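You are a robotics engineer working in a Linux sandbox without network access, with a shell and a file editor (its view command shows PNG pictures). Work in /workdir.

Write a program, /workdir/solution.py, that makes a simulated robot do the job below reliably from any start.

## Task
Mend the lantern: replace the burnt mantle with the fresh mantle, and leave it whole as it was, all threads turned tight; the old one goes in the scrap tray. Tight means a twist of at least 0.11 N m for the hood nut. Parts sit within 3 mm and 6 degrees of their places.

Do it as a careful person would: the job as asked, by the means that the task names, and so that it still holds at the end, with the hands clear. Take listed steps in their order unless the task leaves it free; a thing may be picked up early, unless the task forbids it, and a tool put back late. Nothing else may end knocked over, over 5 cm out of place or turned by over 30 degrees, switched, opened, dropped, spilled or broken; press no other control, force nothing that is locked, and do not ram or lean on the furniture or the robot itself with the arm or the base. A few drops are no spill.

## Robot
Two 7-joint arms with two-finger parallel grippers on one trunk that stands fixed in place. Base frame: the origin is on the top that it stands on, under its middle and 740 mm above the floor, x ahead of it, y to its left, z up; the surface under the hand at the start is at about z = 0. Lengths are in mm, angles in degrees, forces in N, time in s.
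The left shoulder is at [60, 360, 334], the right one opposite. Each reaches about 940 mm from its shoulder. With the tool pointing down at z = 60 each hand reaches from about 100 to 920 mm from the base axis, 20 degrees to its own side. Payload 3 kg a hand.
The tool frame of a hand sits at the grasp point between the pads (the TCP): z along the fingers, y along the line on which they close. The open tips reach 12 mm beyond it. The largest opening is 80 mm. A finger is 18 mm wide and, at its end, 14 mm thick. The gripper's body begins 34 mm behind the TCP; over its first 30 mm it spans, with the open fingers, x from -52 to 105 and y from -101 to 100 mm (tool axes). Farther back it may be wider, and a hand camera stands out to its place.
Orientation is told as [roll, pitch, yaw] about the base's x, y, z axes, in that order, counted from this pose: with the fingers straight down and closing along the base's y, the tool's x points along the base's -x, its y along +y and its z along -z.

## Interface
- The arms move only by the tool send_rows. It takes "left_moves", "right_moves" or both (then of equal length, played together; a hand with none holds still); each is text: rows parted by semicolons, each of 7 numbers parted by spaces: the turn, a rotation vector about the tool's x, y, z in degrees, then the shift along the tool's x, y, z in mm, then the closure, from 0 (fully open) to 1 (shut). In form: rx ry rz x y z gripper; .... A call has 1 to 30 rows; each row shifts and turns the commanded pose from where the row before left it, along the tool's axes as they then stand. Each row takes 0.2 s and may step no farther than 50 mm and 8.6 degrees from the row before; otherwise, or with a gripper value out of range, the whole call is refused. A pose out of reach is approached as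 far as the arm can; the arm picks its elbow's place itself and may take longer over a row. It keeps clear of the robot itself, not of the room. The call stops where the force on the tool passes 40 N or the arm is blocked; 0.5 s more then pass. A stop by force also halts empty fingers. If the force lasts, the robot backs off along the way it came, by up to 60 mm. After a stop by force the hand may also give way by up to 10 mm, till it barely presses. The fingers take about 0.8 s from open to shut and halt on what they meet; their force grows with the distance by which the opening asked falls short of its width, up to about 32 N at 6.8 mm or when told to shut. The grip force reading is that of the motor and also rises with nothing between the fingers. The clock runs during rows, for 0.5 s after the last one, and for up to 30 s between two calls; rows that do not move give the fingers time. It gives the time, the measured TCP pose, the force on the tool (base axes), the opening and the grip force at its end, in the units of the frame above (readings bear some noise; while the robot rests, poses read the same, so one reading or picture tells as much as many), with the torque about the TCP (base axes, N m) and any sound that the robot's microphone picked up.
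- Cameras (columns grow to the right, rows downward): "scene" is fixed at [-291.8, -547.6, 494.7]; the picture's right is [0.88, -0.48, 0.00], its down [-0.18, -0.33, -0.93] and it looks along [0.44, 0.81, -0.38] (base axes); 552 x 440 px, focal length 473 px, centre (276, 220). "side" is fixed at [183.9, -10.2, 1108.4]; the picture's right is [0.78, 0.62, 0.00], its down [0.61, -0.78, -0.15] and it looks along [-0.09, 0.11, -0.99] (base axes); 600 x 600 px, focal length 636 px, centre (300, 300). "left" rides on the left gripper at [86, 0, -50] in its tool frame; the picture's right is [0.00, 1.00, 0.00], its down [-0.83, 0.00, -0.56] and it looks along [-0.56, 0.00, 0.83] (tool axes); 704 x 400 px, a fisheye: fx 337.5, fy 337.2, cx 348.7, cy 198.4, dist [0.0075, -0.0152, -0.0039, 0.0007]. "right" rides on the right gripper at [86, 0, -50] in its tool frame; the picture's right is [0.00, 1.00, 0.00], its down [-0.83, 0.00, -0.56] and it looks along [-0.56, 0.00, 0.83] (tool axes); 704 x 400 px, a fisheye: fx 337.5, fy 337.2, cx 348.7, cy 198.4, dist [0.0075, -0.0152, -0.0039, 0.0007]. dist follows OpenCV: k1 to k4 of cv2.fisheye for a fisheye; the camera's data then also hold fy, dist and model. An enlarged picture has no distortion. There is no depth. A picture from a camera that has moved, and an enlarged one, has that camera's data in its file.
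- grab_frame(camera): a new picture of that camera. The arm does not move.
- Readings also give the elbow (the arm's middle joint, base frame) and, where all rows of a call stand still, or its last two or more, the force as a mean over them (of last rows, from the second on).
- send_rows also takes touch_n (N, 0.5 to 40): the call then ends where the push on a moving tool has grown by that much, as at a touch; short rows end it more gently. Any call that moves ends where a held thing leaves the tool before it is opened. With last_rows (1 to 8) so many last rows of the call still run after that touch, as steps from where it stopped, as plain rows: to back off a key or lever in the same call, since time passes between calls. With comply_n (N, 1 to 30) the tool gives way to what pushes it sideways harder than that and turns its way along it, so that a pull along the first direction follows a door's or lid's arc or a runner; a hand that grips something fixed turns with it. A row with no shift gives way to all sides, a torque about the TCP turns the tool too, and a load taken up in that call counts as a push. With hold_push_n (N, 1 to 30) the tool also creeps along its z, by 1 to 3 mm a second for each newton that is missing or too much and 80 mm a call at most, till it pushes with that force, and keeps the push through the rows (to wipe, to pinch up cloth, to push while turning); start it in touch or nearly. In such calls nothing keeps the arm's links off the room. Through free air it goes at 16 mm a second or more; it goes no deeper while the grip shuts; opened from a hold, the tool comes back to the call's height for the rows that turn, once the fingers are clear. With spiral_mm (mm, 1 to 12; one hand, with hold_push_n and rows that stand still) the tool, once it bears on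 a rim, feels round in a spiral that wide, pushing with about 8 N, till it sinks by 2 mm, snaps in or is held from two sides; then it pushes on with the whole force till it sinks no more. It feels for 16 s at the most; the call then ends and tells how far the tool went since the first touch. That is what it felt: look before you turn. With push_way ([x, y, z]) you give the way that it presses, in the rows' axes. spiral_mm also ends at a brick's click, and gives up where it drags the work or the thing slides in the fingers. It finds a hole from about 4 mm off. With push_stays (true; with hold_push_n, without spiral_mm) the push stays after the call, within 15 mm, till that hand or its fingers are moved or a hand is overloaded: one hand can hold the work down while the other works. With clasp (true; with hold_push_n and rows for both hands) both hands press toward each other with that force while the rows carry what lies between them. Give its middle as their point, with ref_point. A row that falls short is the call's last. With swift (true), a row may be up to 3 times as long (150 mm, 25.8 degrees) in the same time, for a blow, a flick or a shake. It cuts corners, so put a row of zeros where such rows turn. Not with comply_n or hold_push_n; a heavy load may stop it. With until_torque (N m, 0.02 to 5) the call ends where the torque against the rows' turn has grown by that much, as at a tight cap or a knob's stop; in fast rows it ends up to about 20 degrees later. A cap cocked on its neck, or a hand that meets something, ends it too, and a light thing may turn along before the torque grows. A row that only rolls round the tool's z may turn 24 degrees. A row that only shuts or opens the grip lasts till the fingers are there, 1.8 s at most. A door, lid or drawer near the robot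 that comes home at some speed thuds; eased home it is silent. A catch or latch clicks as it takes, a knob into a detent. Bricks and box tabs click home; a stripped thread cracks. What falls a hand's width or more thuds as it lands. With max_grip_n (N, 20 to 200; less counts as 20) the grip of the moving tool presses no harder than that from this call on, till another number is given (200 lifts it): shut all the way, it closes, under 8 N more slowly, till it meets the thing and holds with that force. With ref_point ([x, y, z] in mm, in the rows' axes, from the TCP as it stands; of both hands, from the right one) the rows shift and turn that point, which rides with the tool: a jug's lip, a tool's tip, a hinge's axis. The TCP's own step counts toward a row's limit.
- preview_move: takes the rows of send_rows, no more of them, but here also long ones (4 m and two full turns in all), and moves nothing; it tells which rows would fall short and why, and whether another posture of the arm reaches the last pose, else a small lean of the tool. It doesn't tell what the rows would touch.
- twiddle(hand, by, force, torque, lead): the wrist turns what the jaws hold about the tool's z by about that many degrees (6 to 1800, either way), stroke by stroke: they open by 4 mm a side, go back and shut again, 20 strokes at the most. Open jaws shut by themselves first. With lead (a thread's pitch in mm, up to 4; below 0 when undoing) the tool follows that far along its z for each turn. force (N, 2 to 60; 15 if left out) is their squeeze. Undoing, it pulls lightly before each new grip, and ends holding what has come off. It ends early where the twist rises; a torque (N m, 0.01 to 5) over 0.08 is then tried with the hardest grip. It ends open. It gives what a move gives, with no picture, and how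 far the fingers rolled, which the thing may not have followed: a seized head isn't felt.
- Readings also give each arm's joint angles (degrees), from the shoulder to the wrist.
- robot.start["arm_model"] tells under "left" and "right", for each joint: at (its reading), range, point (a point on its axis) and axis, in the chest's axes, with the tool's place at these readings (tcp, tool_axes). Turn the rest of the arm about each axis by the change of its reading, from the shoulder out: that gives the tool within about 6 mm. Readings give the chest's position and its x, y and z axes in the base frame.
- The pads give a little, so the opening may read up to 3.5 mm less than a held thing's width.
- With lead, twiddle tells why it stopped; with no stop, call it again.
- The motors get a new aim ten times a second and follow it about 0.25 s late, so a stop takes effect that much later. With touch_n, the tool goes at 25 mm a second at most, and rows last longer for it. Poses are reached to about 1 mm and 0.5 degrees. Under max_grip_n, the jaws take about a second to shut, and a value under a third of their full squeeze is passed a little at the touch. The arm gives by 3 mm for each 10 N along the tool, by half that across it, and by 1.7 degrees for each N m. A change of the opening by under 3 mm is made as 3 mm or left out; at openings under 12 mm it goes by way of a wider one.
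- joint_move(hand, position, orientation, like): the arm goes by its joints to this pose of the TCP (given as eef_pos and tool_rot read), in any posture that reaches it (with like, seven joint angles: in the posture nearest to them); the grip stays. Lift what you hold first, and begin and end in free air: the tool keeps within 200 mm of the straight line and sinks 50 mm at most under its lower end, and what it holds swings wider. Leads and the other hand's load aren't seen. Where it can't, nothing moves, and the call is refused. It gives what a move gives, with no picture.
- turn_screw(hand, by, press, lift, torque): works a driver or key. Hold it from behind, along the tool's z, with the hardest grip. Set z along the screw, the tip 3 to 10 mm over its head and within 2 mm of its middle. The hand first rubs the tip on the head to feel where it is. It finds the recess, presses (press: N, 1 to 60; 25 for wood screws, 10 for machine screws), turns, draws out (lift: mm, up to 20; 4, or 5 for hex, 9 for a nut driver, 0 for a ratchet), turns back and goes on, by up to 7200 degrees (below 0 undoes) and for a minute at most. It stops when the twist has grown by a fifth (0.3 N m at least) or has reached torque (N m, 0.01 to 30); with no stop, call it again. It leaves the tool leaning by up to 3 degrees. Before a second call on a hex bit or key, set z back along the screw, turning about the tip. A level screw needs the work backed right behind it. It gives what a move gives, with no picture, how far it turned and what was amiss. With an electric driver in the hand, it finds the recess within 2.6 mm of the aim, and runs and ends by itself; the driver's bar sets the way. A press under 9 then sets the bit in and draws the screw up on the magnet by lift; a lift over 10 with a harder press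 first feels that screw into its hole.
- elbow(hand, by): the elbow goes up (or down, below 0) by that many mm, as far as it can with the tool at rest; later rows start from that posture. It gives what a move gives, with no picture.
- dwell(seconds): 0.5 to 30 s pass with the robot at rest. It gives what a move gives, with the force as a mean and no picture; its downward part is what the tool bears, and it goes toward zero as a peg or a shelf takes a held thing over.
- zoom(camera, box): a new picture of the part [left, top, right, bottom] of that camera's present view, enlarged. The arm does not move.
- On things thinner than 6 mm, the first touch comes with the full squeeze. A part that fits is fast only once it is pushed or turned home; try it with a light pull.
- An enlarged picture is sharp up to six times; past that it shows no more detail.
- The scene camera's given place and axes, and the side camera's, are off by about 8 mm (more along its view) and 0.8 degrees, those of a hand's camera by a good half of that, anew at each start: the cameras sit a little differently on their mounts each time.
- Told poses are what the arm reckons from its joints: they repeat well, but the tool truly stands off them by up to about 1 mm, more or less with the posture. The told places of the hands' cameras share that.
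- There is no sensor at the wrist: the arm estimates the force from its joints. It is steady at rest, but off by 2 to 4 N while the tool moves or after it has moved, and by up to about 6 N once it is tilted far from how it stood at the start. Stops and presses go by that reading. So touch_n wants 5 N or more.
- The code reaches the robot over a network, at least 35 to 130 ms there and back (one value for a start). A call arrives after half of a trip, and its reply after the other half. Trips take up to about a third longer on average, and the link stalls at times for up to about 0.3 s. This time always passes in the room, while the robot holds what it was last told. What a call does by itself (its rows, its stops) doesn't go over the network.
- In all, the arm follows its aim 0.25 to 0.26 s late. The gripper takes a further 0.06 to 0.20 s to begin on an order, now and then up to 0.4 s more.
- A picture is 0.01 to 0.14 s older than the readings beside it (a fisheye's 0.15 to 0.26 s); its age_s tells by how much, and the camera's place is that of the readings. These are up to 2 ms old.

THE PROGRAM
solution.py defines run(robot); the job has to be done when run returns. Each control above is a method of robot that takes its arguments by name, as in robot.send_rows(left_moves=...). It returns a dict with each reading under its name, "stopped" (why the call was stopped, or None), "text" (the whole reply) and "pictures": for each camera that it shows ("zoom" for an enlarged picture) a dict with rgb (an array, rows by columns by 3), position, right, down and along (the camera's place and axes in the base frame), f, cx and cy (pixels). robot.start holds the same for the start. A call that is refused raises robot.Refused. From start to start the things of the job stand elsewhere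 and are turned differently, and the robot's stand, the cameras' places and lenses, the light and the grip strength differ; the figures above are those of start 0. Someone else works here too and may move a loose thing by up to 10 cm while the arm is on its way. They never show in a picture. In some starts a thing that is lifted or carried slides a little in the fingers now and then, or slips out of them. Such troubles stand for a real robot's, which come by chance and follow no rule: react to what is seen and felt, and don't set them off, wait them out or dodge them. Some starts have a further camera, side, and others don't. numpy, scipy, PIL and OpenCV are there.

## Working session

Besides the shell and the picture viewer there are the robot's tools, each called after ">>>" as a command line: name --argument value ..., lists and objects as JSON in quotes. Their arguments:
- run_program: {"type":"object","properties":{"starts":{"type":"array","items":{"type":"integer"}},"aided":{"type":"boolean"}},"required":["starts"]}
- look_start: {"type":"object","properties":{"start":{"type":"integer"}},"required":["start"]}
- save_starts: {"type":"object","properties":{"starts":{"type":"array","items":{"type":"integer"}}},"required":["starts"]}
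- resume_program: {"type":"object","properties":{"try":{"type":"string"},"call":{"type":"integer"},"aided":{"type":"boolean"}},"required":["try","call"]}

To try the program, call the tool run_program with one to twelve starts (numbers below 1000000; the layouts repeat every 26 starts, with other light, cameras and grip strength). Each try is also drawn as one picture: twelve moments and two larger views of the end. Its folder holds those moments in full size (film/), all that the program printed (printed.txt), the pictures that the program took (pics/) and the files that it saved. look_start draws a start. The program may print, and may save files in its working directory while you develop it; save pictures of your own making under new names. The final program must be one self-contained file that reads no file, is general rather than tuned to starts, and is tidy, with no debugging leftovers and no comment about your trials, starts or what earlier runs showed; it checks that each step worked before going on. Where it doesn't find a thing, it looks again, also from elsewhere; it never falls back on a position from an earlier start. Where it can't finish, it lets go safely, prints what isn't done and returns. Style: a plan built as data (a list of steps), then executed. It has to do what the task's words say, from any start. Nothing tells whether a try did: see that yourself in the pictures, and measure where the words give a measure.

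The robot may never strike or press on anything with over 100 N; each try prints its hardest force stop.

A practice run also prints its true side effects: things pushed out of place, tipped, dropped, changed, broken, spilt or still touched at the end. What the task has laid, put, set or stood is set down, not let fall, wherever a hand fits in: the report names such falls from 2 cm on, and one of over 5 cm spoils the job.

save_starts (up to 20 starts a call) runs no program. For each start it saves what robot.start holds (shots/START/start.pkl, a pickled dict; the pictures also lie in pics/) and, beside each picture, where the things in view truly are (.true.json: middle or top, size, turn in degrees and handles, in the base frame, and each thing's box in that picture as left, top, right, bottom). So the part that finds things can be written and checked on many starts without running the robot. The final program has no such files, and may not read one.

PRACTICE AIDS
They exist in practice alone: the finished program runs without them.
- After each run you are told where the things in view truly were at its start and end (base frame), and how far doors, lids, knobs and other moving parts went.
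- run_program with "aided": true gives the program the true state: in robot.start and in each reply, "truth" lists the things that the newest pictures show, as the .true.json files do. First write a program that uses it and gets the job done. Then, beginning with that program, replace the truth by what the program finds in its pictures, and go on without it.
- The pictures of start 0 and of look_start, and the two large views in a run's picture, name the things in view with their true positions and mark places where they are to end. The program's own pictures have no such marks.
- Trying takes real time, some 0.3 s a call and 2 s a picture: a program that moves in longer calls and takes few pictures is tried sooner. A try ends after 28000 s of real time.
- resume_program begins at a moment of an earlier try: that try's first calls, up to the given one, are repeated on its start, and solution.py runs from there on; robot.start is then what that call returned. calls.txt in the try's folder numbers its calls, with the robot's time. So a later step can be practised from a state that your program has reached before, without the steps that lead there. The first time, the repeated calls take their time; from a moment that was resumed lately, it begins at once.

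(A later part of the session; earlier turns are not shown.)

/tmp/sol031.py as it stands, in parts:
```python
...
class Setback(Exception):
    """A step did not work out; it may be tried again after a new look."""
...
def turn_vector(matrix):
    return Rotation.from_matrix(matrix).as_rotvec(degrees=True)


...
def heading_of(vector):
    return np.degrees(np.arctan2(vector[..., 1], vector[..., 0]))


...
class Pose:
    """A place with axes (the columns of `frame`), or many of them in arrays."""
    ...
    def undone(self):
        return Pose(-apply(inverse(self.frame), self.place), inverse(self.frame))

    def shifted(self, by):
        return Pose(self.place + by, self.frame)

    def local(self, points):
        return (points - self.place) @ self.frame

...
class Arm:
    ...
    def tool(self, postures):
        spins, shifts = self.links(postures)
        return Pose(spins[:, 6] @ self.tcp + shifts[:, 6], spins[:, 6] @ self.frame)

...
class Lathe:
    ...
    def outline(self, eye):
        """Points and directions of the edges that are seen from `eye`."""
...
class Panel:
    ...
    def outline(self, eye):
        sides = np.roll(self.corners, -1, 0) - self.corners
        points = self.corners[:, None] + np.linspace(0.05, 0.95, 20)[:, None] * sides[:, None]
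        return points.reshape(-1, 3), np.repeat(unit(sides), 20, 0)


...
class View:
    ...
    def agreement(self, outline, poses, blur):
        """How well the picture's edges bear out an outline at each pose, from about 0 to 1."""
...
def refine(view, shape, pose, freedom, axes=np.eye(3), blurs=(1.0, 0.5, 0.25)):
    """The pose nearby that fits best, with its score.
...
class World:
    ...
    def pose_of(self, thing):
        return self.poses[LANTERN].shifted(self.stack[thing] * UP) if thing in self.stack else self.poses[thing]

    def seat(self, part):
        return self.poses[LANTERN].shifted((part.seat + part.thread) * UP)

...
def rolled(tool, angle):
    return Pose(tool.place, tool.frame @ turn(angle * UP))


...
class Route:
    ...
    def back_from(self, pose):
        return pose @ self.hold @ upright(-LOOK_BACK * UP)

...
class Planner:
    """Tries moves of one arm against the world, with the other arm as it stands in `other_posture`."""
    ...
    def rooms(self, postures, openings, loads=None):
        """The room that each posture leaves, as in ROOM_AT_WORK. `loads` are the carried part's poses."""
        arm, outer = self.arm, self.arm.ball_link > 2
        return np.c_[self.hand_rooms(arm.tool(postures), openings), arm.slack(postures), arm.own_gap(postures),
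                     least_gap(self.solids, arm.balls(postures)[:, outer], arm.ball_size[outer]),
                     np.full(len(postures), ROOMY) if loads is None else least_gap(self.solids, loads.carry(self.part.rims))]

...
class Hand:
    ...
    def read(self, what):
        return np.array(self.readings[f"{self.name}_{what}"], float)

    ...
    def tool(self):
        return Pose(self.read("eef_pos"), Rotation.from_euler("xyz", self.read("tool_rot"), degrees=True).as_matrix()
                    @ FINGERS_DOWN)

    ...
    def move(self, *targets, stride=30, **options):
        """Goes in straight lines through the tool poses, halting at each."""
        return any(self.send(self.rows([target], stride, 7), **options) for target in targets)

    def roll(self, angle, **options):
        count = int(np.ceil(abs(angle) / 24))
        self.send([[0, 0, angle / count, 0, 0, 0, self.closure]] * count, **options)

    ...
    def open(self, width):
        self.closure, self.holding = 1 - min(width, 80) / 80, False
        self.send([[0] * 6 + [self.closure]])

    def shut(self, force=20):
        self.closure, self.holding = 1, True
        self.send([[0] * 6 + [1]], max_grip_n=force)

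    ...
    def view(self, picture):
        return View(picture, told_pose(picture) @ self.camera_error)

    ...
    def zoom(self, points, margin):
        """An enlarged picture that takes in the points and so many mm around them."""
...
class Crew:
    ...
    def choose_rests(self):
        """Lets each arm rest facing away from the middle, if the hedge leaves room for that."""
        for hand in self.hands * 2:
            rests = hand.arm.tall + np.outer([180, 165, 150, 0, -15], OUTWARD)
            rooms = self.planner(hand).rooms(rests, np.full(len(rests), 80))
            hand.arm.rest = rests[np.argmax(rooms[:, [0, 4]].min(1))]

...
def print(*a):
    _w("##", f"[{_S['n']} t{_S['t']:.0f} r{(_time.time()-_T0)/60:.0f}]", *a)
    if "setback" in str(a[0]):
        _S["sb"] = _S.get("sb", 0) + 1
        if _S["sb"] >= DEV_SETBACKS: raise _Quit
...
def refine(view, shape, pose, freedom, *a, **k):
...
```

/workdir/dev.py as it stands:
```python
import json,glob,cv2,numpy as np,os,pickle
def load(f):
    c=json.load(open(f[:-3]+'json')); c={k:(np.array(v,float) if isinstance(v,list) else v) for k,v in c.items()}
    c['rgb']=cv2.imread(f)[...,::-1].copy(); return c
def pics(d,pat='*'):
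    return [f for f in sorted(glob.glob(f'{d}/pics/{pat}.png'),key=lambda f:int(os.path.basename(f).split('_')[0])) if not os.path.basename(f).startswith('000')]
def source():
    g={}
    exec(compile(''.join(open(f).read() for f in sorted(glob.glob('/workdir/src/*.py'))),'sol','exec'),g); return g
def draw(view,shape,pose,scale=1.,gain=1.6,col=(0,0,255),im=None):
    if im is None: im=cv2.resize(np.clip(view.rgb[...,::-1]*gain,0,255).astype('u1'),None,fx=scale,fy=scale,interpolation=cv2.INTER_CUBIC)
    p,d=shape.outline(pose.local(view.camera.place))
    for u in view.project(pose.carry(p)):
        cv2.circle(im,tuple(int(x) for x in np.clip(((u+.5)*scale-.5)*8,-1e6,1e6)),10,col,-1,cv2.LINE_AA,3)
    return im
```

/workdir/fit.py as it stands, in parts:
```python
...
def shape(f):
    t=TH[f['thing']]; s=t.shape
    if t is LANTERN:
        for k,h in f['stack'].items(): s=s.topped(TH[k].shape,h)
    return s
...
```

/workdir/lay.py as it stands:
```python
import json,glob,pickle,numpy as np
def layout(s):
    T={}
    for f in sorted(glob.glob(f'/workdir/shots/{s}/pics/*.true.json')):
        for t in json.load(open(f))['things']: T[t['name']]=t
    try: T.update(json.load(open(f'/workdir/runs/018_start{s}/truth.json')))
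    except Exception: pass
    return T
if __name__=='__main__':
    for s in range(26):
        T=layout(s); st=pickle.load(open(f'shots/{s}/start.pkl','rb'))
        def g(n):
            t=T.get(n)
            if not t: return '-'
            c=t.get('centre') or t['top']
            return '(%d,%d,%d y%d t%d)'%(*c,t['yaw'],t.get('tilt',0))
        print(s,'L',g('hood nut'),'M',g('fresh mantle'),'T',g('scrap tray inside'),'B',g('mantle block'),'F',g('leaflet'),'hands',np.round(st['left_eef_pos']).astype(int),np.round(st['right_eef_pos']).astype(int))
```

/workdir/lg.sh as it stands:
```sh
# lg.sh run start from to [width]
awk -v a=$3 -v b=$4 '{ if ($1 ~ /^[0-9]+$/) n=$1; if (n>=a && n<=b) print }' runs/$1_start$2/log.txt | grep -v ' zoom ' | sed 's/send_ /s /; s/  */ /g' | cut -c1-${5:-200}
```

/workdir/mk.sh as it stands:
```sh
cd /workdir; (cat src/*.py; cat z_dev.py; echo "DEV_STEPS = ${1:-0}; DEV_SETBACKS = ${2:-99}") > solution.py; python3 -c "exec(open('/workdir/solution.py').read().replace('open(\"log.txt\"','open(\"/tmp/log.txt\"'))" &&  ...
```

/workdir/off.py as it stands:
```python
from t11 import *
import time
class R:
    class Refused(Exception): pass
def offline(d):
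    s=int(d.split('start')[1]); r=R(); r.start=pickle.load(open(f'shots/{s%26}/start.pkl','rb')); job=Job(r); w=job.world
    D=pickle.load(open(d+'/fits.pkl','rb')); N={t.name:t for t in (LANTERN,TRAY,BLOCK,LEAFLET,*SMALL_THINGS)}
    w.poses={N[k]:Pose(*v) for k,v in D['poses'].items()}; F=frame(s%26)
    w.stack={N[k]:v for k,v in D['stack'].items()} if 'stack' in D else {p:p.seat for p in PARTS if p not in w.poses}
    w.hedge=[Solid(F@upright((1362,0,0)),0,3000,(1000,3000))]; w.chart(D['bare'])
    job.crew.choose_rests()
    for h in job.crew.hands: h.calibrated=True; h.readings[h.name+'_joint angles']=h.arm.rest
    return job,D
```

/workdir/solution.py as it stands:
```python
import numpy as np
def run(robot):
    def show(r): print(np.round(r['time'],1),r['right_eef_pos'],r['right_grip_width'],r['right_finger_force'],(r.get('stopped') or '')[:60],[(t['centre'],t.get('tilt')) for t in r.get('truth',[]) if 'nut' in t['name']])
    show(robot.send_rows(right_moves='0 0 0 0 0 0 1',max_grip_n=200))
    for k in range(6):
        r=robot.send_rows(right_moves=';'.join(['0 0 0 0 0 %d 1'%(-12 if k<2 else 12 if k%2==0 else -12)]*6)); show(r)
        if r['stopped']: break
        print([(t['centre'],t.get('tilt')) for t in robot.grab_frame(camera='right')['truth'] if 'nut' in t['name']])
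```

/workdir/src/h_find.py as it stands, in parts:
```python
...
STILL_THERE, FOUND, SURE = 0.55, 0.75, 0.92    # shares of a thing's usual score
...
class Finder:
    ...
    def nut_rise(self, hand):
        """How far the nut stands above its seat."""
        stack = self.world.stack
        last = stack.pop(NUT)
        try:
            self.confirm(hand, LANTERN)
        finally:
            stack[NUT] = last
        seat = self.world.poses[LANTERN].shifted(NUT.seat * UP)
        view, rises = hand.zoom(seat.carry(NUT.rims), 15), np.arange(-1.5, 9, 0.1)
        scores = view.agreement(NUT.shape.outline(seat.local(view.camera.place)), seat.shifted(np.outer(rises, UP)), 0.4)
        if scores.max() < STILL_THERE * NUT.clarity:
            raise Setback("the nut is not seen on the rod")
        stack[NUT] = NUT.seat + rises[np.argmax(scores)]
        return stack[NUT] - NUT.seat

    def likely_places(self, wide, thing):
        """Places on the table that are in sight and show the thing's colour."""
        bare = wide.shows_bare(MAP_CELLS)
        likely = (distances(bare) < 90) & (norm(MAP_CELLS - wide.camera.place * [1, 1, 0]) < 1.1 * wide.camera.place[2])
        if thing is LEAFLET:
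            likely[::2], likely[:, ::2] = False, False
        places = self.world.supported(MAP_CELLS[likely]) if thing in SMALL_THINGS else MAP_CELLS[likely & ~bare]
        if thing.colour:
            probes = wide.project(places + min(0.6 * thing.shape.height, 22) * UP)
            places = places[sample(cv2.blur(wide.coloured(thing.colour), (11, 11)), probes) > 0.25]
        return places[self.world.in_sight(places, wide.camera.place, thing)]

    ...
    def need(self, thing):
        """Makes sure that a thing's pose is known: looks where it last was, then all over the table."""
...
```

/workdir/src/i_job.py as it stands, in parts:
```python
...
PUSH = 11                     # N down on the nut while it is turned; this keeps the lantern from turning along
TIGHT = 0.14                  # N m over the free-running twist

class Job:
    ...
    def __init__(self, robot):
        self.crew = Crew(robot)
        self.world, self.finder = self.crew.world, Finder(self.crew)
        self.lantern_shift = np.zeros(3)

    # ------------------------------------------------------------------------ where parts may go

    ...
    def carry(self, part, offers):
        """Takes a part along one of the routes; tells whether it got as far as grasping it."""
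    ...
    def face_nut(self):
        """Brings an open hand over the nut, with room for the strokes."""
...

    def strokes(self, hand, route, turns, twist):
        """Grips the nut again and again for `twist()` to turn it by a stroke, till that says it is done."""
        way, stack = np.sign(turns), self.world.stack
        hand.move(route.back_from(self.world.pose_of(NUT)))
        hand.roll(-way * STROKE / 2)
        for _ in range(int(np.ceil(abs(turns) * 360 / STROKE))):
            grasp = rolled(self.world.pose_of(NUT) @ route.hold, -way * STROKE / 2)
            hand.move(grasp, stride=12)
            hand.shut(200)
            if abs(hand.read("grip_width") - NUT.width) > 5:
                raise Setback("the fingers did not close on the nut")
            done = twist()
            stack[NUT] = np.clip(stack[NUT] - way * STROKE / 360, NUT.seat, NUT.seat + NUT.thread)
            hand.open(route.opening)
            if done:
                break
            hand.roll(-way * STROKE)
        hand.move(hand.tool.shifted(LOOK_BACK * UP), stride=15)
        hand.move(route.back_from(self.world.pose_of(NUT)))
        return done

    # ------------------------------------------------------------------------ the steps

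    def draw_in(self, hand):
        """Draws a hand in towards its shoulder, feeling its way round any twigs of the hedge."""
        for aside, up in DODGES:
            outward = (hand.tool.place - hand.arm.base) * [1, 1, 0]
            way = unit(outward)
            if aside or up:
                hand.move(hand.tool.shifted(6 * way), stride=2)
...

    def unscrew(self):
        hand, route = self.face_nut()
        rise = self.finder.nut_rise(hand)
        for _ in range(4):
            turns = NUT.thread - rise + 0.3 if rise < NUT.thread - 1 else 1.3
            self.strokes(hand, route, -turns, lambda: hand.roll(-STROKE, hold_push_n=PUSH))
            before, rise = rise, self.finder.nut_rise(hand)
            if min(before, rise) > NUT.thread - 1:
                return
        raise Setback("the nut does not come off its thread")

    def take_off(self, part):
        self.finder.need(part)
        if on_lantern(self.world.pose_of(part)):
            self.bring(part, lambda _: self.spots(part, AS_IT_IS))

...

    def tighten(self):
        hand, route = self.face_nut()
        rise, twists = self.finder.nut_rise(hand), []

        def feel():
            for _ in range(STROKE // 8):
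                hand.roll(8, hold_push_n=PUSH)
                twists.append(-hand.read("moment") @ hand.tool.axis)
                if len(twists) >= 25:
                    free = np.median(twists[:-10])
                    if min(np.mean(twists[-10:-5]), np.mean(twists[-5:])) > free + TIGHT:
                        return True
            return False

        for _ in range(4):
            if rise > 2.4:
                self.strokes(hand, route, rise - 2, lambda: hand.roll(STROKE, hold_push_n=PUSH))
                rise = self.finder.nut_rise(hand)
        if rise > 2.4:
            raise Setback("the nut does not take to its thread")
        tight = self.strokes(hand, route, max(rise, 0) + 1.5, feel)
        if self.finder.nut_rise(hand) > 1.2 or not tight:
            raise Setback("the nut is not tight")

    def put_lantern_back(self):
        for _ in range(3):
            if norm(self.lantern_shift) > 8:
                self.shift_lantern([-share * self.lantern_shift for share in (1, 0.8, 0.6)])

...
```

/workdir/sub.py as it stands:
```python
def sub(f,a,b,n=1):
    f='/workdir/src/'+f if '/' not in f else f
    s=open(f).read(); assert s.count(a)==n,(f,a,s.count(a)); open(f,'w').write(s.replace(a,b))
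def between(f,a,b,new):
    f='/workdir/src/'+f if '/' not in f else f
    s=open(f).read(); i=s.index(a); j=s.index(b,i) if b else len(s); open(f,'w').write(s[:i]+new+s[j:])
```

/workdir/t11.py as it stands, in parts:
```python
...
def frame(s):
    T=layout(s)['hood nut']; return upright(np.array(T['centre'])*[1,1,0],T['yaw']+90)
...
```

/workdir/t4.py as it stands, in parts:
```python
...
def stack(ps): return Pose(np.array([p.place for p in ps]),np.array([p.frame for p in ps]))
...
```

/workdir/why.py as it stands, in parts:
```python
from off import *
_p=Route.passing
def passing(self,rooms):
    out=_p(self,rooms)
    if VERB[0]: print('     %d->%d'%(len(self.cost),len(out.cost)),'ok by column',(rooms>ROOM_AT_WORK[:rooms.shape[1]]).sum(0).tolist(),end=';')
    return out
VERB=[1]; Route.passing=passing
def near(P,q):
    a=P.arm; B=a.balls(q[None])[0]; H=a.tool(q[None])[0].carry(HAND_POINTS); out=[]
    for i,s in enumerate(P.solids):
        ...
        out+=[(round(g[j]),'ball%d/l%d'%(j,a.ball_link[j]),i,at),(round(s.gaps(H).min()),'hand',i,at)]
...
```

```bash
cd /workdir && cat > e.py <<'EOF'
from sub import *
between('h_find.py','        view, rises = hand.zoom(seat.carry(NUT.rims), 15)','    def likely_places','''        view, poses = hand.zoom(seat.carry(NUT.rims), 15), seat.shifted(np.outer(np.arange(-1.5, 9, 0.25), UP))
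        scores = view.agreement(NUT.shape.outline(seat.local(view.camera.place)), poses, 0.7)
        pose, score = refine(view, NUT.shape, Pose(poses.place[np.argmax(scores)], seat.frame), THREADED)
        if score < STILL_THERE * NUT.clarity:
            raise Setback("the nut is not seen on the rod")
        return pose.place[2] - NUT.seat

''')
sub('h_find.py','ASKEW = ','THREADED = np.array([0.5, 0.5, 2, 0, 0, 0])\nASKEW = ')
between('i_job.py','    def strokes(self','    # ------------------------------------------------------------------------ the steps','''    def grip_nut(self, hand, route, stroke):
        """Grips the nut with the hand rolled back by half of a stroke."""
        grasp = rolled(self.world.pose_of(NUT) @ route.hold, -stroke / 2)
        hand.roll(turn_vector((hand.tool.undone() @ grasp).frame)[2])
        hand.move(grasp, stride=12)
        hand.shut(200)
        if abs(hand.read("grip_width") - NUT.width) > 5:
            raise Setback("the fingers did not close on the nut")

    def turn_nut(self, hand, angle):
        hand.roll(angle, hold_push_n=PUSH)
        self.unwound -= angle / 360
        self.world.stack[NUT] = NUT.seat + np.clip(self.unwound, 0, NUT.thread)

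    def release_nut(self, hand, route):
        hand.open(route.opening)
        hand.move(hand.tool.shifted(4.5 * UP))

    def check_nut(self, hand, route):
        """Draws back to look at the nut; its height corrects the count of turns if the two differ much."""
        back = route.back_from(self.world.pose_of(NUT))
        hand.move(hand.tool.shifted((back.place - hand.tool.place) * UP), back, stride=15)
        rise = self.finder.nut_rise(hand)
        if abs(rise - np.clip(self.unwound, 0, NUT.thread)) > 1.3:
            self.unwound = rise

    def wind(self, hand, route, goal):
        """Turns the nut till it is `goal` turns from its seat."""
        for _ in range(8):
            self.check_nut(hand, route)
            angle = (self.unwound - goal) * 360
            if abs(angle) < 20:
                return
            count = int(np.ceil(abs(angle) / STROKE))
            for _ in range(min(count, 8)):
                self.grip_nut(hand, route, angle / count)
                self.turn_nut(hand, angle / count)
                self.release_nut(hand, route)
        raise Setback("the nut does not follow its thread")

    def feels_tight(self, twists, widths):
        """Whether the twist has risen, or has begun to force the fingers apart.

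        Single readings are rough, so more is asked of them the earlier they come."""
        needed = np.interp(self.unwound, (-0.4, -0.25, -0.1, 0.2), (TIGHT, 1.5 * TIGHT, 1.5 * TIGHT, 2.5 * TIGHT))
        forced_apart = self.unwound < -0.15 and min(widths[-2:]) > np.median(widths[:25]) + 0.35
        return len(twists) > 25 and (np.mean(twists[-10:]) > np.median(twists[:-12]) + needed or forced_apart)

''')
between('i_job.py','    def unscrew(self)','    def take_off','''    def unscrew(self):
        self.finder.need(LANTERN)
        self.wind(*self.face_nut(), NUT.thread + 1.5)

''')
between('i_job.py','    def tighten(self)','    def put_lantern_back','''    def tighten(self):
        """Winds the nut down to a turn from its seat, and then feels the twist in small steps."""
        self.finder.need(LANTERN)
        hand, route = self.face_nut()
        self.unwound = min(self.unwound, NUT.thread)
        self.wind(hand, route, 1)
        twists, widths, tight = [], [], False
        while not tight and self.unwound > -1.3:
            self.grip_nut(hand, route, 64)
            for _ in range(8):
                self.turn_nut(hand, 8)
                twists.append(-hand.read("moment") @ hand.tool.axis)
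                widths.append(hand.read("grip_width"))
                if tight := self.feels_tight(twists, widths):
                    break
            self.release_nut(hand, route)
        self.unwound = 0.0
        self.check_nut(hand, route)
        if self.unwound or not tight:
            raise Setback("the nut is not tight")

''')
sub('i_job.py','TIGHT = 0.14                  # N m over the free-running twist','TIGHT = 0.11                  # N m')
sub('i_job.py','        self.lantern_shift = np.zeros(3)\n','        self.lantern_shift = np.zeros(3)\n        self.unwound = 0.0        # turns of the nut from its seat; each is a millimetre\n')
EOF
python3 e.py && ./mk.sh 0 && ./lg.sh 031 10 30 60 170 | tail -40; ./lg.sh 031 17 0 30 170
```

```text
ok
30 right grab_frame 
31 right joint t72 r1 (185.1,-155.3,804.6) h303 t6 F (-1.3,0.2,0.7) M (-0.11,0.04,-0.08) w79.9 q (59,-12,-1,48,0,150,-65) 
32 right grab_frame 
33 right joint t74 r1 (184.9,-155.3,804.2) h239 t6 F (-1.0,-0.3,-0.1) M (-0.09,-0.10,-0.05) w79.9 q (54,-12,3,48,0,150,-1) 
34 right grab_frame 
## hedge [('365', '-0')]
## [34 t74 r3] calibrate the left camera
35 right joint t77 r1 (293.8,-303.9,804.2) h194 t6 F (0.1,1.3,0.5) M (-0.10,-0.08,0.00) w79.9 q (11,-12,2,48,-0,150,-1) 
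36 right joint t79 r1 (264.7,-485.7,803.7) h149 t6 F (-0.1,0.7,0.3) M (-0.11,0.04,0.07) w79.9 q (-32,-12,0,49,-0,150,-0) 
37 right joint t81 r1 (115.5,-593.4,804.0) h104 t6 F (0.3,-0.9,0.3) M (-0.02,0.11,0.07) w79.9 q (-76,-12,0,48,-0,150,-0) 
38 right joint t83 r1 (-65.4,-565.2,803.8) h59 t6 F (0.1,-0.2,0.3) M (0.10,0.08,-0.02) w79.9 q (-116,-12,-4,48,-0,150,2) 
39 left joint t85 r1 (237.2,-191.8,309.5) h134 t35 F (-1.2,-1.1,1.6) M (-0.01,-0.03,-0.04) w79.9 q (54,30,18,80,6,103,26) 
 route left of 6 cost 0.53 src (237,-192,310) goal (237,-192,310) open 80 h134 t35 lift 0.0
 fit 40 lantern foot (185.1,-150.0,-10.0) ax (0.00,0.00,1.00) yaw7 moved (-0.3,0.6,-8.7) score 0.40 
41 left joint t89 r1 (329.2,-130.7,276.8) h112 t40 F (1.1,-2.1,1.1) M (-0.16,0.35,0.26) w79.9 q (54,30,18,86,-23,104,14) 
42 left joint t90 r1 (229.5,-171.6,265.4) h104 t35 F (1.7,-0.5,-0.5) M (0.06,0.30,0.20) w79.9 q (35,39,51,86,-23,104,14) 
 route left of 6 cost 2.10 src (230,-172,265) goal (230,-172,265) open 80 h104 t35 lift 0.0
 fit 43 lantern foot (186.5,-147.8,-10.4) ax (0.00,0.00,1.00) yaw7 moved (-2.8,-1.2,-9.1) score 0.42 
44 left joint t94 r1 (332.7,-102.4,235.6) h90 t23 F (0.8,-1.4,-0.3) M (-0.02,0.09,0.13) w79.9 q (40,18,23,108,-12,78,-23) 
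45 left joint t96 r1 (448.6,23.9,278.6) h79 t0 F (0.1,-1.1,1.8) M (0.15,-0.02,0.29) w79.9 q (40,-2,1,130,0,53,-60) 
46 left joint t99 r1 (186.5,-138.7,278.6) h44 t0 F (0.4,-1.0,1.6) M (0.13,-0.09,0.13) w79.9 q (75,-2,1,129,0,53,-60) 
 route left of 6 cost 0.09 src (185,-139,279) goal (185,-139,279) open 80 h44 t0 lift 0.0
 fit 47 lantern foot (185.8,-149.2,-9.3) ax (0.00,0.00,1.00) yaw7 moved (-1.6,-2.6,-7.9) score 0.38 
48 left joint t104 r1 (185.3,-139.1,278.5) h164 t0 F (2.9,0.0,1.7) M (0.06,0.20,0.20) w79.9 q (69,-2,6,129,0,53,60) 
 route left of 6 cost 0.12 src (185,-139,279) goal (185,-139,279) open 80 h164 t0 lift 0.0
 fit 49 lantern foot (191.3,-153.5,-9.0) ax (0.00,0.00,1.00) yaw7 moved (5.9,-3.0,-7.6) score 0.34 
50 left joint t106 r1 (227.7,-174.3,264.7) h179 t35 F (0.1,0.0,3.5) M (-0.07,-0.26,0.14) w79.9 q (48,16,16,109,28,75,51) 
 route left of 6 cost 0.18 src (228,-174,265) goal (228,-174,265) open 80 h179 t35 lift 0.0
 fit 51 lantern foot (186.7,-152.6,-10.0) ax (0.00,0.00,1.00) yaw7 moved (1.3,-0.0,-8.6) score 0.37 
52 left joint t111 r1 (391.0,-57.5,275.9) h114 t15 F (-0.2,-0.4,1.9) M (-0.12,0.07,0.19) w79.9 q (45,9,8,113,-5,72,-11) 
53 left joint t112 r1 (184.5,-157.8,275.8) h89 t15 F (0.3,0.3,0.9) M (-0.14,0.07,0.29) w79.9 q (70,9,8,113,-5,72,-11) 
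 route left of 6 cost 0.33 src (185,-158,276) goal (185,-158,276) open 80 h89 t15 lift 0.0
 fit 54 lantern foot (187.0,-149.8,-10.0) ax (0.00,0.00,1.00) yaw7 moved (-0.4,-1.3,-8.7) score 0.40 
## camera error left (2.7,2.9,-9.6) (-0.06,0.14,0.16) lantern (190.0,-149.8,0.0)
## [54 t112 r3] calibrate the right camera
## [54 t112 r4] setback: the left arm finds no way to its rest
## [54 t112 r4] setback: the left arm finds no way to its rest
## [54 t112 r4] setback: the left arm finds no way to its rest
## world {'lantern': '(190.0,-149.8,0.0)', 'leaflet': '(454.0,98.7,-7.2)', 'scrap tray': '(284.9,-412.1,0.0)', 'mantle block': '(180.5,42.1,-0.3)'} {'burnt mantle': 140, 
## [0 t0 r0] raise the arms
1 right s t2 r30 {'touch_n': 7} (655.5,-168.7,384.5) h180 t0 F (-1.6,0.9,0.7) M (-0.14,-0.10,0.02) w80.1 q stopped in row 4 (right hand): the force on the tool changed by
2 right s t3 r3 (660.9,-167.2,384.6) h180 t0 F (0.0,0.2,1.2) M (-0.13,0.16,-0.01) w80.1 q 
3 right s t5 r13 {'touch_n': 7} (661.8,-166.6,397.1) h180 t0 F (-1.2,-1.3,-0.4) M (0.07,-0.19,0.05) w80.1 q stopped in row 10 (right hand): the force on the tool changed 
4 right s t6 r30 {'touch_n': 7} (661.3,-166.9,396.7) h180 t0 F (-0.1,0.7,0.0) M (-0.19,-0.09,0.05) w80.1 q stopped in row 2 (right hand): the force on the tool changed by
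5 right s t8 r4 (667.1,-164.6,396.6) h180 t0 F (-2.5,-0.5,1.9) M (-0.18,-0.38,-0.04) w80.1 q 
6 right s t11 r13 {'touch_n': 7} (659.6,-141.5,397.1) h180 t0 F (0.3,0.0,1.2) M (-0.01,-0.09,-0.06) w80.1 q 
7 right s t12 r30 {'touch_n': 7} (655.1,-143.0,396.3) h180 t0 F (-0.2,-1.0,0.7) M (0.26,-0.04,0.03) w80.1 q stopped in row 4 (right hand): the force on the tool changed b
8 right s t14 r3 (660.9,-140.8,396.6) h180 t0 F (-1.0,-0.9,0.8) M (0.03,-0.10,0.01) w80.1 q 
9 right s t20 r26 {'touch_n': 7} (679.0,-187.8,396.8) h180 t0 F (-1.5,-0.3,0.6) M (0.08,-0.09,0.20) w80.1 q 
10 right s t22 r30 {'touch_n': 7} (669.1,-191.2,396.8) h180 t0 F (-0.6,0.3,0.2) M (-0.26,-0.03,-0.02) w80.1 q stopped in row 6 (right hand): the force on the tool changed
11 right s t23 r4 (674.4,-189.4,397.2) h180 t0 F (0.2,0.0,0.6) M (-0.08,0.02,-0.01) w80.1 q 
12 right s t28 r28 {'touch_n': 7} (672.5,-173.4,370.3) h180 t1 F (0.0,0.4,1.7) M (-0.10,-0.04,-0.07) w80.1 q stopped in row 21 (right hand): the arm was blocked (hand on 
## [12 t28 r0] setback: the right arm stopped: stopped in row 21 (right hand): the arm was blocked (hand on something outside); the commanded pose is now the measured one
13 right s t29 r30 {'touch_n': 7} (666.5,-175.0,370.9) h180 t1 F (0.3,-0.3,1.9) M (-0.03,-0.07,0.03) w80.1 q stopped in row 5 (right hand): the force on the tool changed 
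14 right s t31 r4 (672.0,-174.0,370.4) h180 t1 F (-2.2,0.4,2.0) M (-0.17,-0.21,-0.08) w80.1 q 
15 right s t34 r13 {'touch_n': 7} (672.3,-173.8,394.2) h180 t1 F (-0.3,0.4,0.2) M (-0.06,0.00,-0.02) w80.1 q 
16 right s t36 r30 {'touch_n': 7} (664.5,-176.1,393.9) h180 t1 F (0.1,-0.3,1.1) M (-0.01,0.05,0.12) w80.1 q stopped in row 5 (right hand): the force on the tool changed b
17 right s t37 r3 (670.0,-173.7,394.7) h180 t1 F (-0.8,-0.5,0.8) M (-0.19,-0.03,-0.14) w80.1 q 
18 right s t40 r13 {'touch_n': 7} (662.6,-150.7,394.2) h180 t1 F (0.8,-0.3,0.7) M (-0.02,0.10,-0.02) w80.1 q 
19 right s t42 r30 {'touch_n': 7} (657.4,-152.6,393.8) h180 t1 F (-0.7,-0.1,1.4) M (-0.17,-0.02,-0.11) w80.1 q stopped in row 4 (right hand): the force on the tool change
20 right s t43 r3 (663.0,-150.2,394.7) h180 t1 F (-1.0,-0.3,1.5) M (-0.04,-0.07,-0.07) w80.1 q 
21 right s t48 r25 {'touch_n': 7} (680.4,-198.0,395.1) h180 t1 F (-0.6,0.5,0.9) M (-0.01,0.24,0.01) w80.1 q 
22 right s t50 r30 {'touch_n': 7} (670.5,-200.7,394.3) h180 t0 F (-1.1,0.0,1.6) M (-0.05,-0.24,0.09) w80.1 q stopped in row 6 (right hand): the force on the tool changed 
23 right s t52 r4 (676.9,-199.8,394.2) h180 t1 F (-1.9,-0.6,1.6) M (-0.02,-0.34,-0.07) w80.1 q 
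24 right s t56 r28 {'touch_n': 7} (676.6,-186.8,374.5) h180 t2 F (-1.4,-0.2,1.9) M (-0.15,-0.19,0.13) w80.1 q stopped in row 18 (right hand): the arm was blocked; the com
## [24 t56 r1] setback: the right arm stopped: stopped in row 18 (right hand): the arm was blocked; the commanded pose is now the measured one
25 right s t58 r30 {'touch_n': 7} (668.8,-188.6,375.0) h180 t2 F (-0.2,0.3,1.6) M (-0.18,0.05,0.03) w80.1 q stopped in row 5 (right hand): the arm was blocked; the comman
## [25 t58 r1] setback: the right arm stopped: stopped in row 5 (right hand): the arm was blocked; the commanded pose is now the measured one
## world {} {'burnt mantle': 140, 'globe': 129, 'guard': 129, 'hood': 187, 'hood nut': 209} cpu 1
```

```bash
cd /workdir && cat t11.py | head -30; cat > t30.py <<'EOF'
from why import *
job,D=offline('runs/031_start10'); w=job.world; w.uncharted.aside=D['aside']; job.crew.choose_rests()
L,Rr=job.crew.hands
print(L.arm.rest,Rr.arm.rest, L.arm.low, L.arm.high)
q=np.array([70,9,8,113,-5,72,-11.]); P=Planner(w,L.arm,Rr.arm,np.array([-116,-12,-4,48,-0,150,2.]))
for t in np.linspace(0,1,15):
    p=q+(L.arm.rest-q)*t; print(p.round(), P.rooms(p[None],np.array([70]))[0].round(), near(P,p)[:1])
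print(P.way(q,L.arm.rest))
EOF
python3 t30.py; ls shots/17/pics runs/031_start17/film
```

```text
from dev import *
from lay import layout
globals().update(source())
np.set_printoptions(suppress=True,linewidth=200)
def frame(s):
    T=layout(s)['hood nut']; return upright(np.array(T['centre'])*[1,1,0],T['yaw']+90)
if __name__=='__main__':
  for s,n,q in ((12,'right',(6,-29,-1,132,-1,72,1)),(12,'right',(8,-26,-2,130,4,75,-1)),(19,'left',(74,-50,-30,160,-31,75,-50)),(19,'left',(83,-50,-36,164,-36,77,-52))):
    st=pickle.load(open(f'shots/{s}/start.pkl','rb')); a=Arm(st,n); B=frame(s).local(a.balls(np.array([q],float))[0])
    print(s,n,[ (int(l),*b.round().astype(int).tolist()) for l,b in zip(a.ball_link,B) if l>2])
  for s in range(26):
    st=pickle.load(open(f'shots/{s}/start.pkl','rb')); out=[]
    for n in('left','right'):
        a=Arm(st,n); B=frame(s).local(a.balls(np.array([st[n+'_joint angles']],float))[0]); i=np.argmax(B[:,0]+a.ball_size); out.append((B[i].round().astype(int).tolist(),int(B[i,0]+a.ball_size[i]),'base',frame(s).local(a.base).round()[:2].tolist()))
    print(s,out)
[-121.42505774  -12.            0.           48.            0.          150.            0.        ] [-121.41089767  -12.            0.           48.            0.          150.            0.        ] [-164.  -99. -164.    6. -164.  -33. -209.] [164.  99. 164. 174. 164. 179. 119.]
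[ 70.   9.   8. 113.  -5.  72. -11.] [ 30.  48.  61. 158.  31.  60.] [(31, 'ball20/l5', 39, [77, -325, 519])]
[ 56.   8.   7. 108.  -5.  78. -10.] [ 60.  60.  66. 161.  60.  60.] [(121, 'ball17/l4', 40, [85, -310, 597])]
[ 43.   6.   7. 104.  -4.  83.  -9.] [ 11.  60.  66. 163.  52.  60.] [(11, 'hand', 13, [1552, -150, 0])]
[29.  4.  6. 99. -4. 89. -9.] [  0.   0.  61. 164. -43.  60.] [(-43, 'ball20/l5', 13, [1552, -150, 0])]
[15.  3.  6. 94. -4. 94. -8.] [  0.   0.  56. 165. -52.  60.] [(-52, 'ball18/l5', 13, [1552, -150, 0])]
[  2.   2.   5.  90.  -3. 100.  -7.] [  0.   0.  52. 166. -52.  60.] [(-52, 'ball18/l5', 13, [1552, -150, 0])]
[-12.   0.   5.  85.  -3. 105.  -6.] [  0.   0.  47. 166. -52.  60.] [(-52, 'ball18/l5', 13, [1552, -150, 0])]
[-26.  -2.   4.  80.  -2. 111.  -6.] [  0.   6.  42. 166. -50.  60.] [(-50, 'ball20/l5', 13, [1552, -150, 0])]
[-39.  -3.   3.  76.  -2. 117.  -5.] [ 23.  60.  38. 165.  35.  60.] [(23, 'hand', 13, [1552, -150, 0])]
[-53.  -4.   3.  71.  -2. 122.  -4.] [ 60.  60.  33. 164.  60.  60.] [(108, 'hand', 13, [1552, -150, 0])]
[-67.  -6.   2.  67.  -1. 128.  -3.] [ 60.  60.  29. 162.  60.  60.] [(144, 'ball5/l2', 54, [0, 0, 0])]
[-80.  -8.   2.  62.  -1. 133.  -2.] [ 60.  60.  24. 160.  60.  60.] [(145, 'ball5/l2', 54, [0, 0, 0])]
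[-94.  -9.   1.  57.  -1. 139.  -2.] [ 60.  60.  19. 158.  60.  60.] [(145, 'ball5/l2', 54, [0, 0, 0])]
[-108.  -10.    1.   53.   -0.  144.   -1.] [ 60.  60.  15. 155.  60.  60.] [(146, 'ball5/l2', 54, [0, 0, 0])]
[-121.  -12.    0.   48.    0.  150.    0.] [ 60.  60.  10. 152.  60.  60.] [(145, 'ball5/l2', 54, [0, 0, 0])]
[]
runs/031_start17/film:
00_0s.png
01_5s.png
02_11s.png
03_11s.png
04_20s.png
05_28s.png
06_34s.png
07_40s.png
08_48s.png
09_48s.png
10_56s.png
11_58s.png

shots/17/pics:
000_left.json
000_left.png
000_left.true.json
000_right.json
000_right.png
000_right.true.json
000_scene.json
000_scene.png
000_scene.true.json
000_side.json
000_side.png
000_side.true.json
```

```bash
cd /workdir && cat >> t30.py <<'EOF'
m=np.r_[q[0],L.arm.rest[1:]]
for a,b in ((q,m),(m,L.arm.rest)):
  for t in np.linspace(0,1,9):
    p=a+(b-a)*t; print(p.round(), P.rooms(p[None],np.array([70]))[0].round(), near(P,p)[:1])
EOF
python3 t30.py | tail -18; ls runs/031_start17; python3 -c "
from PIL import Image
a=[Image.open('/workdir/shots/17/pics/000_%s.png'%n).convert('RGB') for n in ('scene','right','side')]
W=sum(i.width for i in a); im=Image.new('RGB',(W,600)); x=0
for i in a: im.paste(i,(x,0)); x+=i.width
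im.save('/tmp/v.png')"
```

```text
[ 70.   9.   8. 113.  -5.  72. -11.] [ 30.  48.  61. 158.  31.  60.] [(31, 'ball20/l5', 39, [77, -325, 519])]
[ 70.   6.   7. 105.  -4.  82. -10.] [  9.  60.  67. 162.  23.  60.] [(23, 'ball20/l5', 40, [85, -310, 597])]
[70.  4.  6. 97. -4. 92. -8.] [ -1.  60.  59. 165.  44.  60.] [(24, 'hand', 40, [85, -310, 597])]
[ 70.   1.   5.  89.  -3. 101.  -7.] [ 18.  60.  51. 166.  60.  60.] [(43, 'hand', 40, [85, -310, 597])]
[ 70.  -2.   4.  80.  -2. 111.  -6.] [ 60.  60.  42. 166.  60.  60.] [(86, 'hand', 40, [85, -310, 597])]
[ 70.  -4.   3.  72.  -2. 121.  -4.] [ 60.  60.  34. 164.  60.  60.] [(116, 'ball14/l4', 2, [0, 0, 100])]
[ 70.  -7.   2.  64.  -1. 130.  -3.] [ 60.  60.  26. 161.  60.  60.] [(124, 'ball17/l4', 2, [0, 0, 100])]
[ 70.  -9.   1.  56.  -1. 140.  -1.] [ 60.  60.  18. 158.  60.  60.] [(131, 'ball5/l2', 54, [0, 0, 0])]
[ 70. -12.   0.  48.   0. 150.   0.] [ 60.  60.  10. 152.  60.  60.] [(129, 'ball5/l2', 54, [0, 0, 0])]
[ 70. -12.   0.  48.   0. 150.   0.] [ 60.  60.  10. 152.  60.  60.] [(129, 'ball5/l2', 54, [0, 0, 0])]
[ 46. -12.   0.  48.   0. 150.   0.] [ 60.  60.  10. 152.  60.  60.] [(132, 'ball5/l2', 54, [0, 0, 0])]
[ 22. -12.   0.  48.   0. 150.   0.] [ 60.  60.  10. 152.  60.  60.] [(136, 'ball5/l2', 54, [0, 0, 0])]
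[ -2. -12.   0.  48.   0. 150.   0.] [ 60.  60.  10. 152.  60.  60.] [(142, 'ball5/l2', 54, [0, 0, 0])]
[-26. -12.   0.  48.   0. 150.   0.] [ 60.  60.  10. 152.  60.  60.] [(146, 'ball5/l2', 54, [0, 0, 0])]
[-50. -12.   0.  48.   0. 150.   0.] [ 60.  60.  10. 152.  60.  60.] [(150, 'ball5/l2', 54, [0, 0, 0])]
[-74. -12.   0.  48.   0. 150.   0.] [ 60.  60.  10. 152.  60.  60.] [(148, 'ball5/l2', 54, [0, 0, 0])]
[-97. -12.   0.  48.   0. 150.   0.] [ 60.  60.  10. 152.  60.  60.] [(149, 'ball5/l2', 54, [0, 0, 0])]
[-121.  -12.    0.   48.    0.  150.    0.] [ 60.  60.  10. 152.  60.  60.] [(145, 'ball5/l2', 54, [0, 0, 0])]
calls.txt
film
film.png
fits.pkl
log.txt
pics
printed.txt
solution.py
```

View /tmp/v.png

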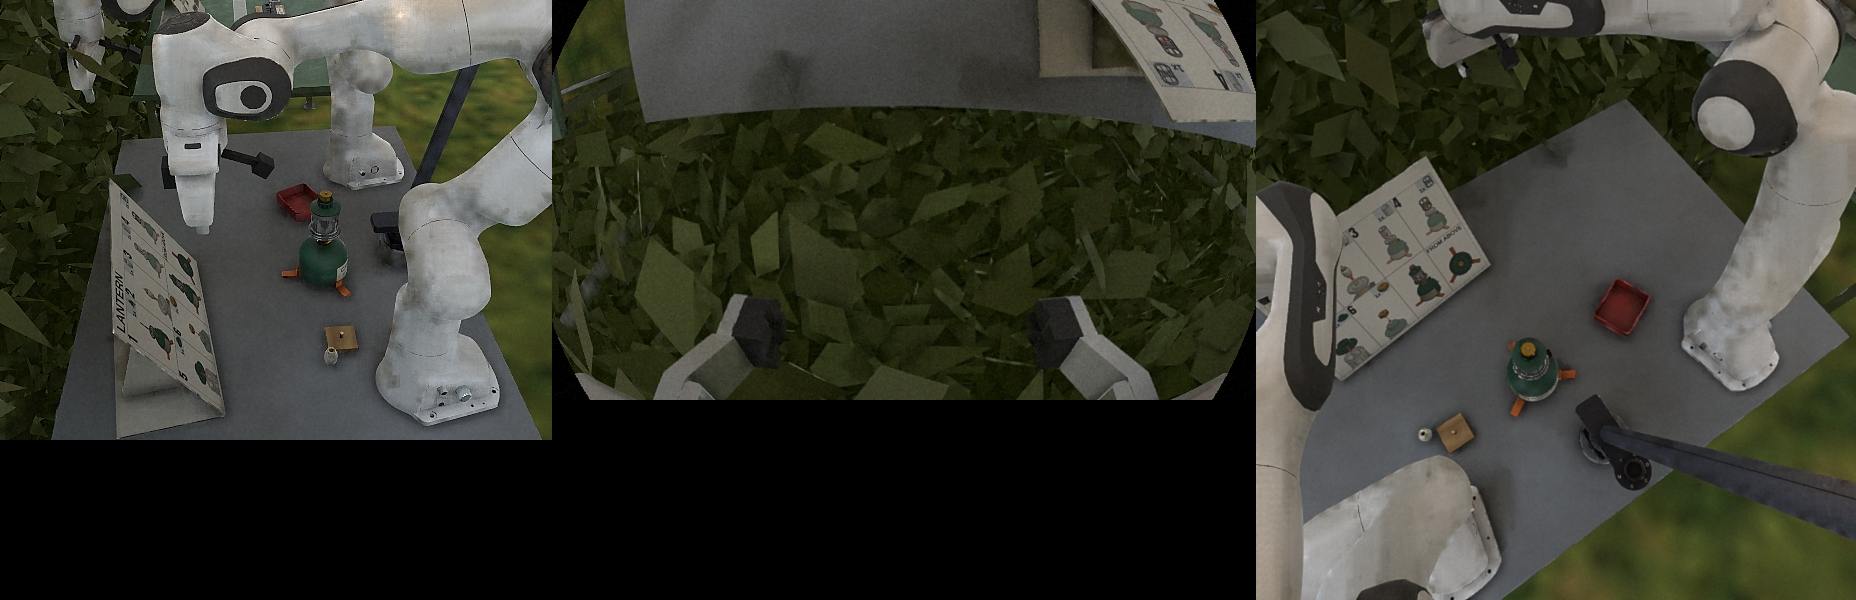

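```bash
cd /workdir && python3 -c "
from PIL import Image
import glob
a=[Image.open(f).convert('RGB') for f in sorted(glob.glob('runs/031_start17/film/*.png'))]
print(a[0].size)
a=[a[i] for i in (0,4,7,11)]
im=Image.new('RGB',(a[0].width*2,a[0].height*2))
for k,i in enumerate(a): im.paste(i,(k%2*i.width,k//2*i.height))
im.save('/tmp/v.png')"; grep -h -m3 . runs/031_start17/calls.txt | cut -c1-200; for d in runs/*_start17 runs/*_start11 runs/*_start43 ; do echo $d; [ -f $d/log.txt ] && awk '/look over/{exit} {print}' $d/log.txt | cut -c1-110 | tail -n +2 | wc -l; done
```

```text
(640, 400)
1 1.5 s send_rows
2 2.7 s send_rows
3 5.3 s send_rows
runs/031_start17
29
runs/003_start11
runs/028_start11
7
runs/024_start43
21
```

View /tmp/v.png

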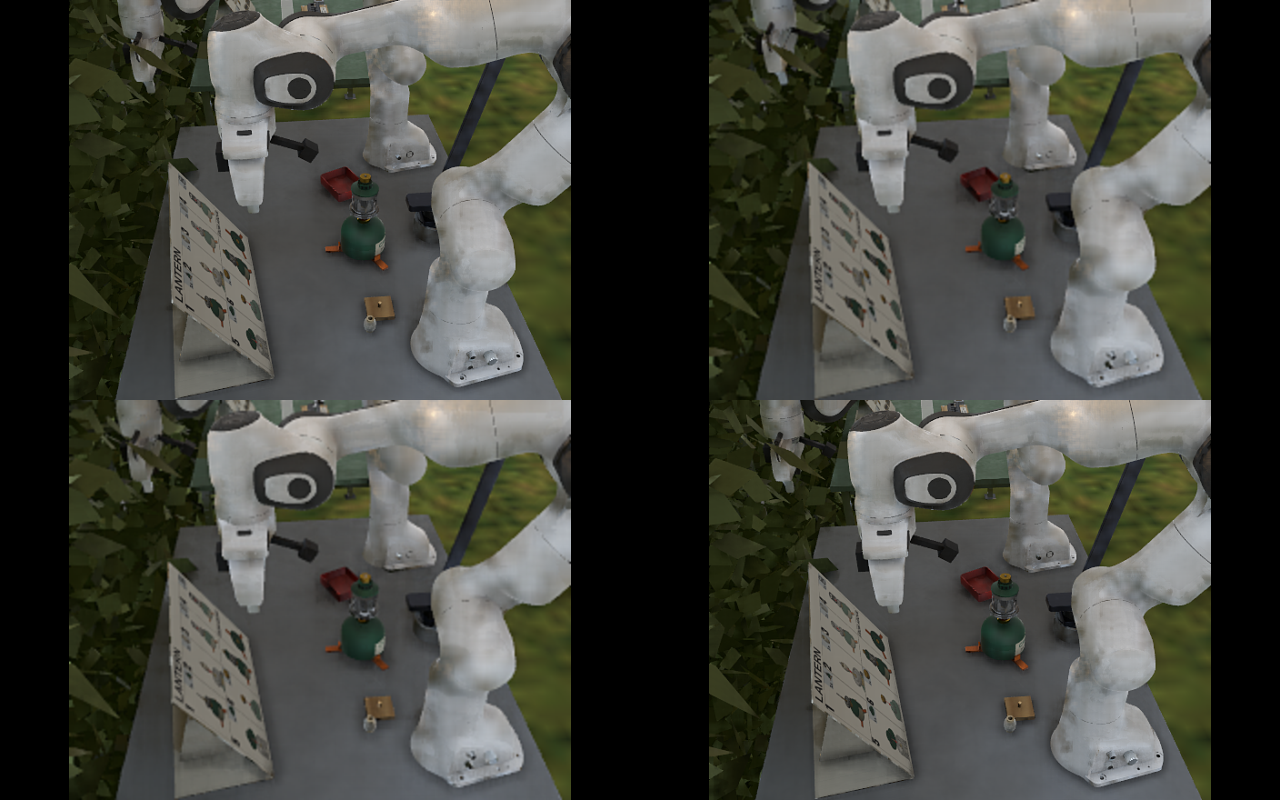

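```bash
cd /workdir && ./lg.sh 024 43 0 22 130; ./lg.sh 028 11 0 9 130; python3 - <<'EOF'
from t11 import *
for s in (17,11,43):
    try:
        st=pickle.load(open(f'shots/{s}/start.pkl','rb'))
    except Exception as e: print(e); continue
    F=frame(s%26); print(s,st['right_eef_pos'],st['left_eef_pos'],'yaw',heading_of(F.frame[:,0]),F.local(np.array(st['right_eef_pos'])).round(),F.local(np.array(st['left_eef_pos'])).round(),st['right_joint angles'])
EOF
grep -n "blocked\|force" runs/031_start17/printed.txt | head -5; ls runs | grep -E "start(17|43|69)$"
```

```text
## [0 t0] raise the arms
1 left s t1 r2 (459.4,367.7,399.9) h180 t0 F (1.3,0.9,-0.8) M (0.08,-0.03,-0.15) w80.0 q 
2 right s t3 r5 (378.7,-119.1,435.3) h180 t0 F (0.5,-0.1,0.5) M (0.03,0.13,-0.17) w80.0 q 
3 left s t7 r17 (185.2,154.9,744.2) h122 t6 F (0.7,0.6,-0.5) M (-0.11,0.00,-0.11) w80.0 q 
4 left joint t8 r1 (184.8,156.0,804.4) h121 t6 F (0.6,1.6,-1.2) M (-0.24,-0.12,0.00) w80.0 q (56,-12,1,48,0,150,-1) 
5 right s t12 r13 (184.1,-155.4,745.3) h239 t6 F (1.8,0.3,0.1) M (0.15,0.18,-0.18) w80.0 q 
6 right joint t13 r1 (184.7,-155.5,804.4) h238 t6 F (1.4,-1.2,0.5) M (0.29,0.08,-0.17) w80.0 q (55,-12,2,48,0,150,-1) 
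## [6 t13] find the hedge
7 left joint t16 r1 (185.1,155.9,804.2) h26 t6 F (0.1,0.8,-0.5) M (-0.23,-0.15,-0.04) w80.0 q (63,-12,-3,48,-1,150,-94) 
8 left grab_frame 
9 left joint t21 r1 (185.3,155.0,804.2) h217 t6 F (-1.7,0.6,-0.6) M (-0.27,-0.36,-0.12) w80.0 q (52,-12,4,48,1,150,93) 
10 left grab_frame 
11 left joint t24 r1 (184.7,155.7,804.6) h121 t6 F (-1.8,0.8,-0.9) M (-0.27,-0.31,-0.27) w80.0 q (57,-12,1,48,-0,150,-0) 
12 left grab_frame 
13 right joint t27 r1 (185.2,-155.1,804.1) h334 t6 F (0.7,-0.7,0.8) M (0.11,0.03,-0.11) w80.0 q (61,-12,-2,48,-0,150,-95) 
14 right grab_frame 
15 right joint t33 r1 (185.1,-155.2,804.1) h143 t6 F (0.7,-1.2,1.7) M (0.15,0.09,-0.05) w80.0 q (55,-12,2,48,1,150,94) 
16 right grab_frame 
17 right joint t36 r1 (185.0,-155.2,804.2) h239 t6 F (0.4,-0.7,0.1) M (0.08,0.03,0.03) w80.0 q (60,-12,-1,48,-0,150,0) 
18 right grab_frame 
## [18 t36] the lantern is mended
## world {} {'burnt mantle': 140, 'globe': 129, 'guard': 129, 'hood': 187, 'hood nut': 209} cpu 1
## [0 t0 r0] raise the arms
1 left s t1 r1 (459.6,371.5,455.3) h180 t0 F (0.8,-0.1,-0.5) M (0.04,0.09,0.04) w80.1 q 
2 right s t2 r8 (636.3,-107.4,459.3) h181 t1 F (2.3,0.4,0.3) M (0.08,0.30,-0.06) w80.1 q stopped in row 2 (right hand): the force 
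## [2 t2 r0] setback: the right arm stopped: stopped in row 2 (right hand): the force on the tool passed its limit at 52 N (the re
3 left s t2 r1 (459.7,371.4,455.4) h180 t0 F (1.0,-0.5,-1.2) M (0.06,0.05,0.08) w80.1 q 
4 right s t3 r8 (630.7,-108.1,459.9) h184 t1 F (-0.1,0.5,1.0) M (-0.03,-0.16,-0.23) w80.1 q stopped in row 2 (right hand): the for
## [4 t3 r0] setback: the right arm stopped: stopped in row 2 (right hand): the force on the tool passed its limit at 60 N (the re
## world {} {'burnt mantle': 140, 'globe': 129, 'guard': 129, 'hood': 187, 'hood nut': 209} cpu 0
17 [661.3, -166.9, 384.5] [420.0, 304.5, 399.6] yaw 0.0 [ 471. -217.  384.] [230. 254. 400.] [13.6, 13.1, 4.7, 93.6, -1.1, 73.2, 18.5]
11 [644.1, -105.0, 459.4] [467.6, 371.6, 455.5] yaw 0.0 [ 454. -155.  459.] [278. 322. 456.] [18.9, 14.7, 5.6, 80.5, -1.4, 84.9, 24.4]
[Errno 2] No such file or directory: 'shots/43/start.pkl'
1:setbacks 3 ## [25 t58 r1]   setback: the right arm stopped: stopped in row 5 (right hand): the arm was blocked; the commanded pose is now the measured one
024_start43
031_start17
```

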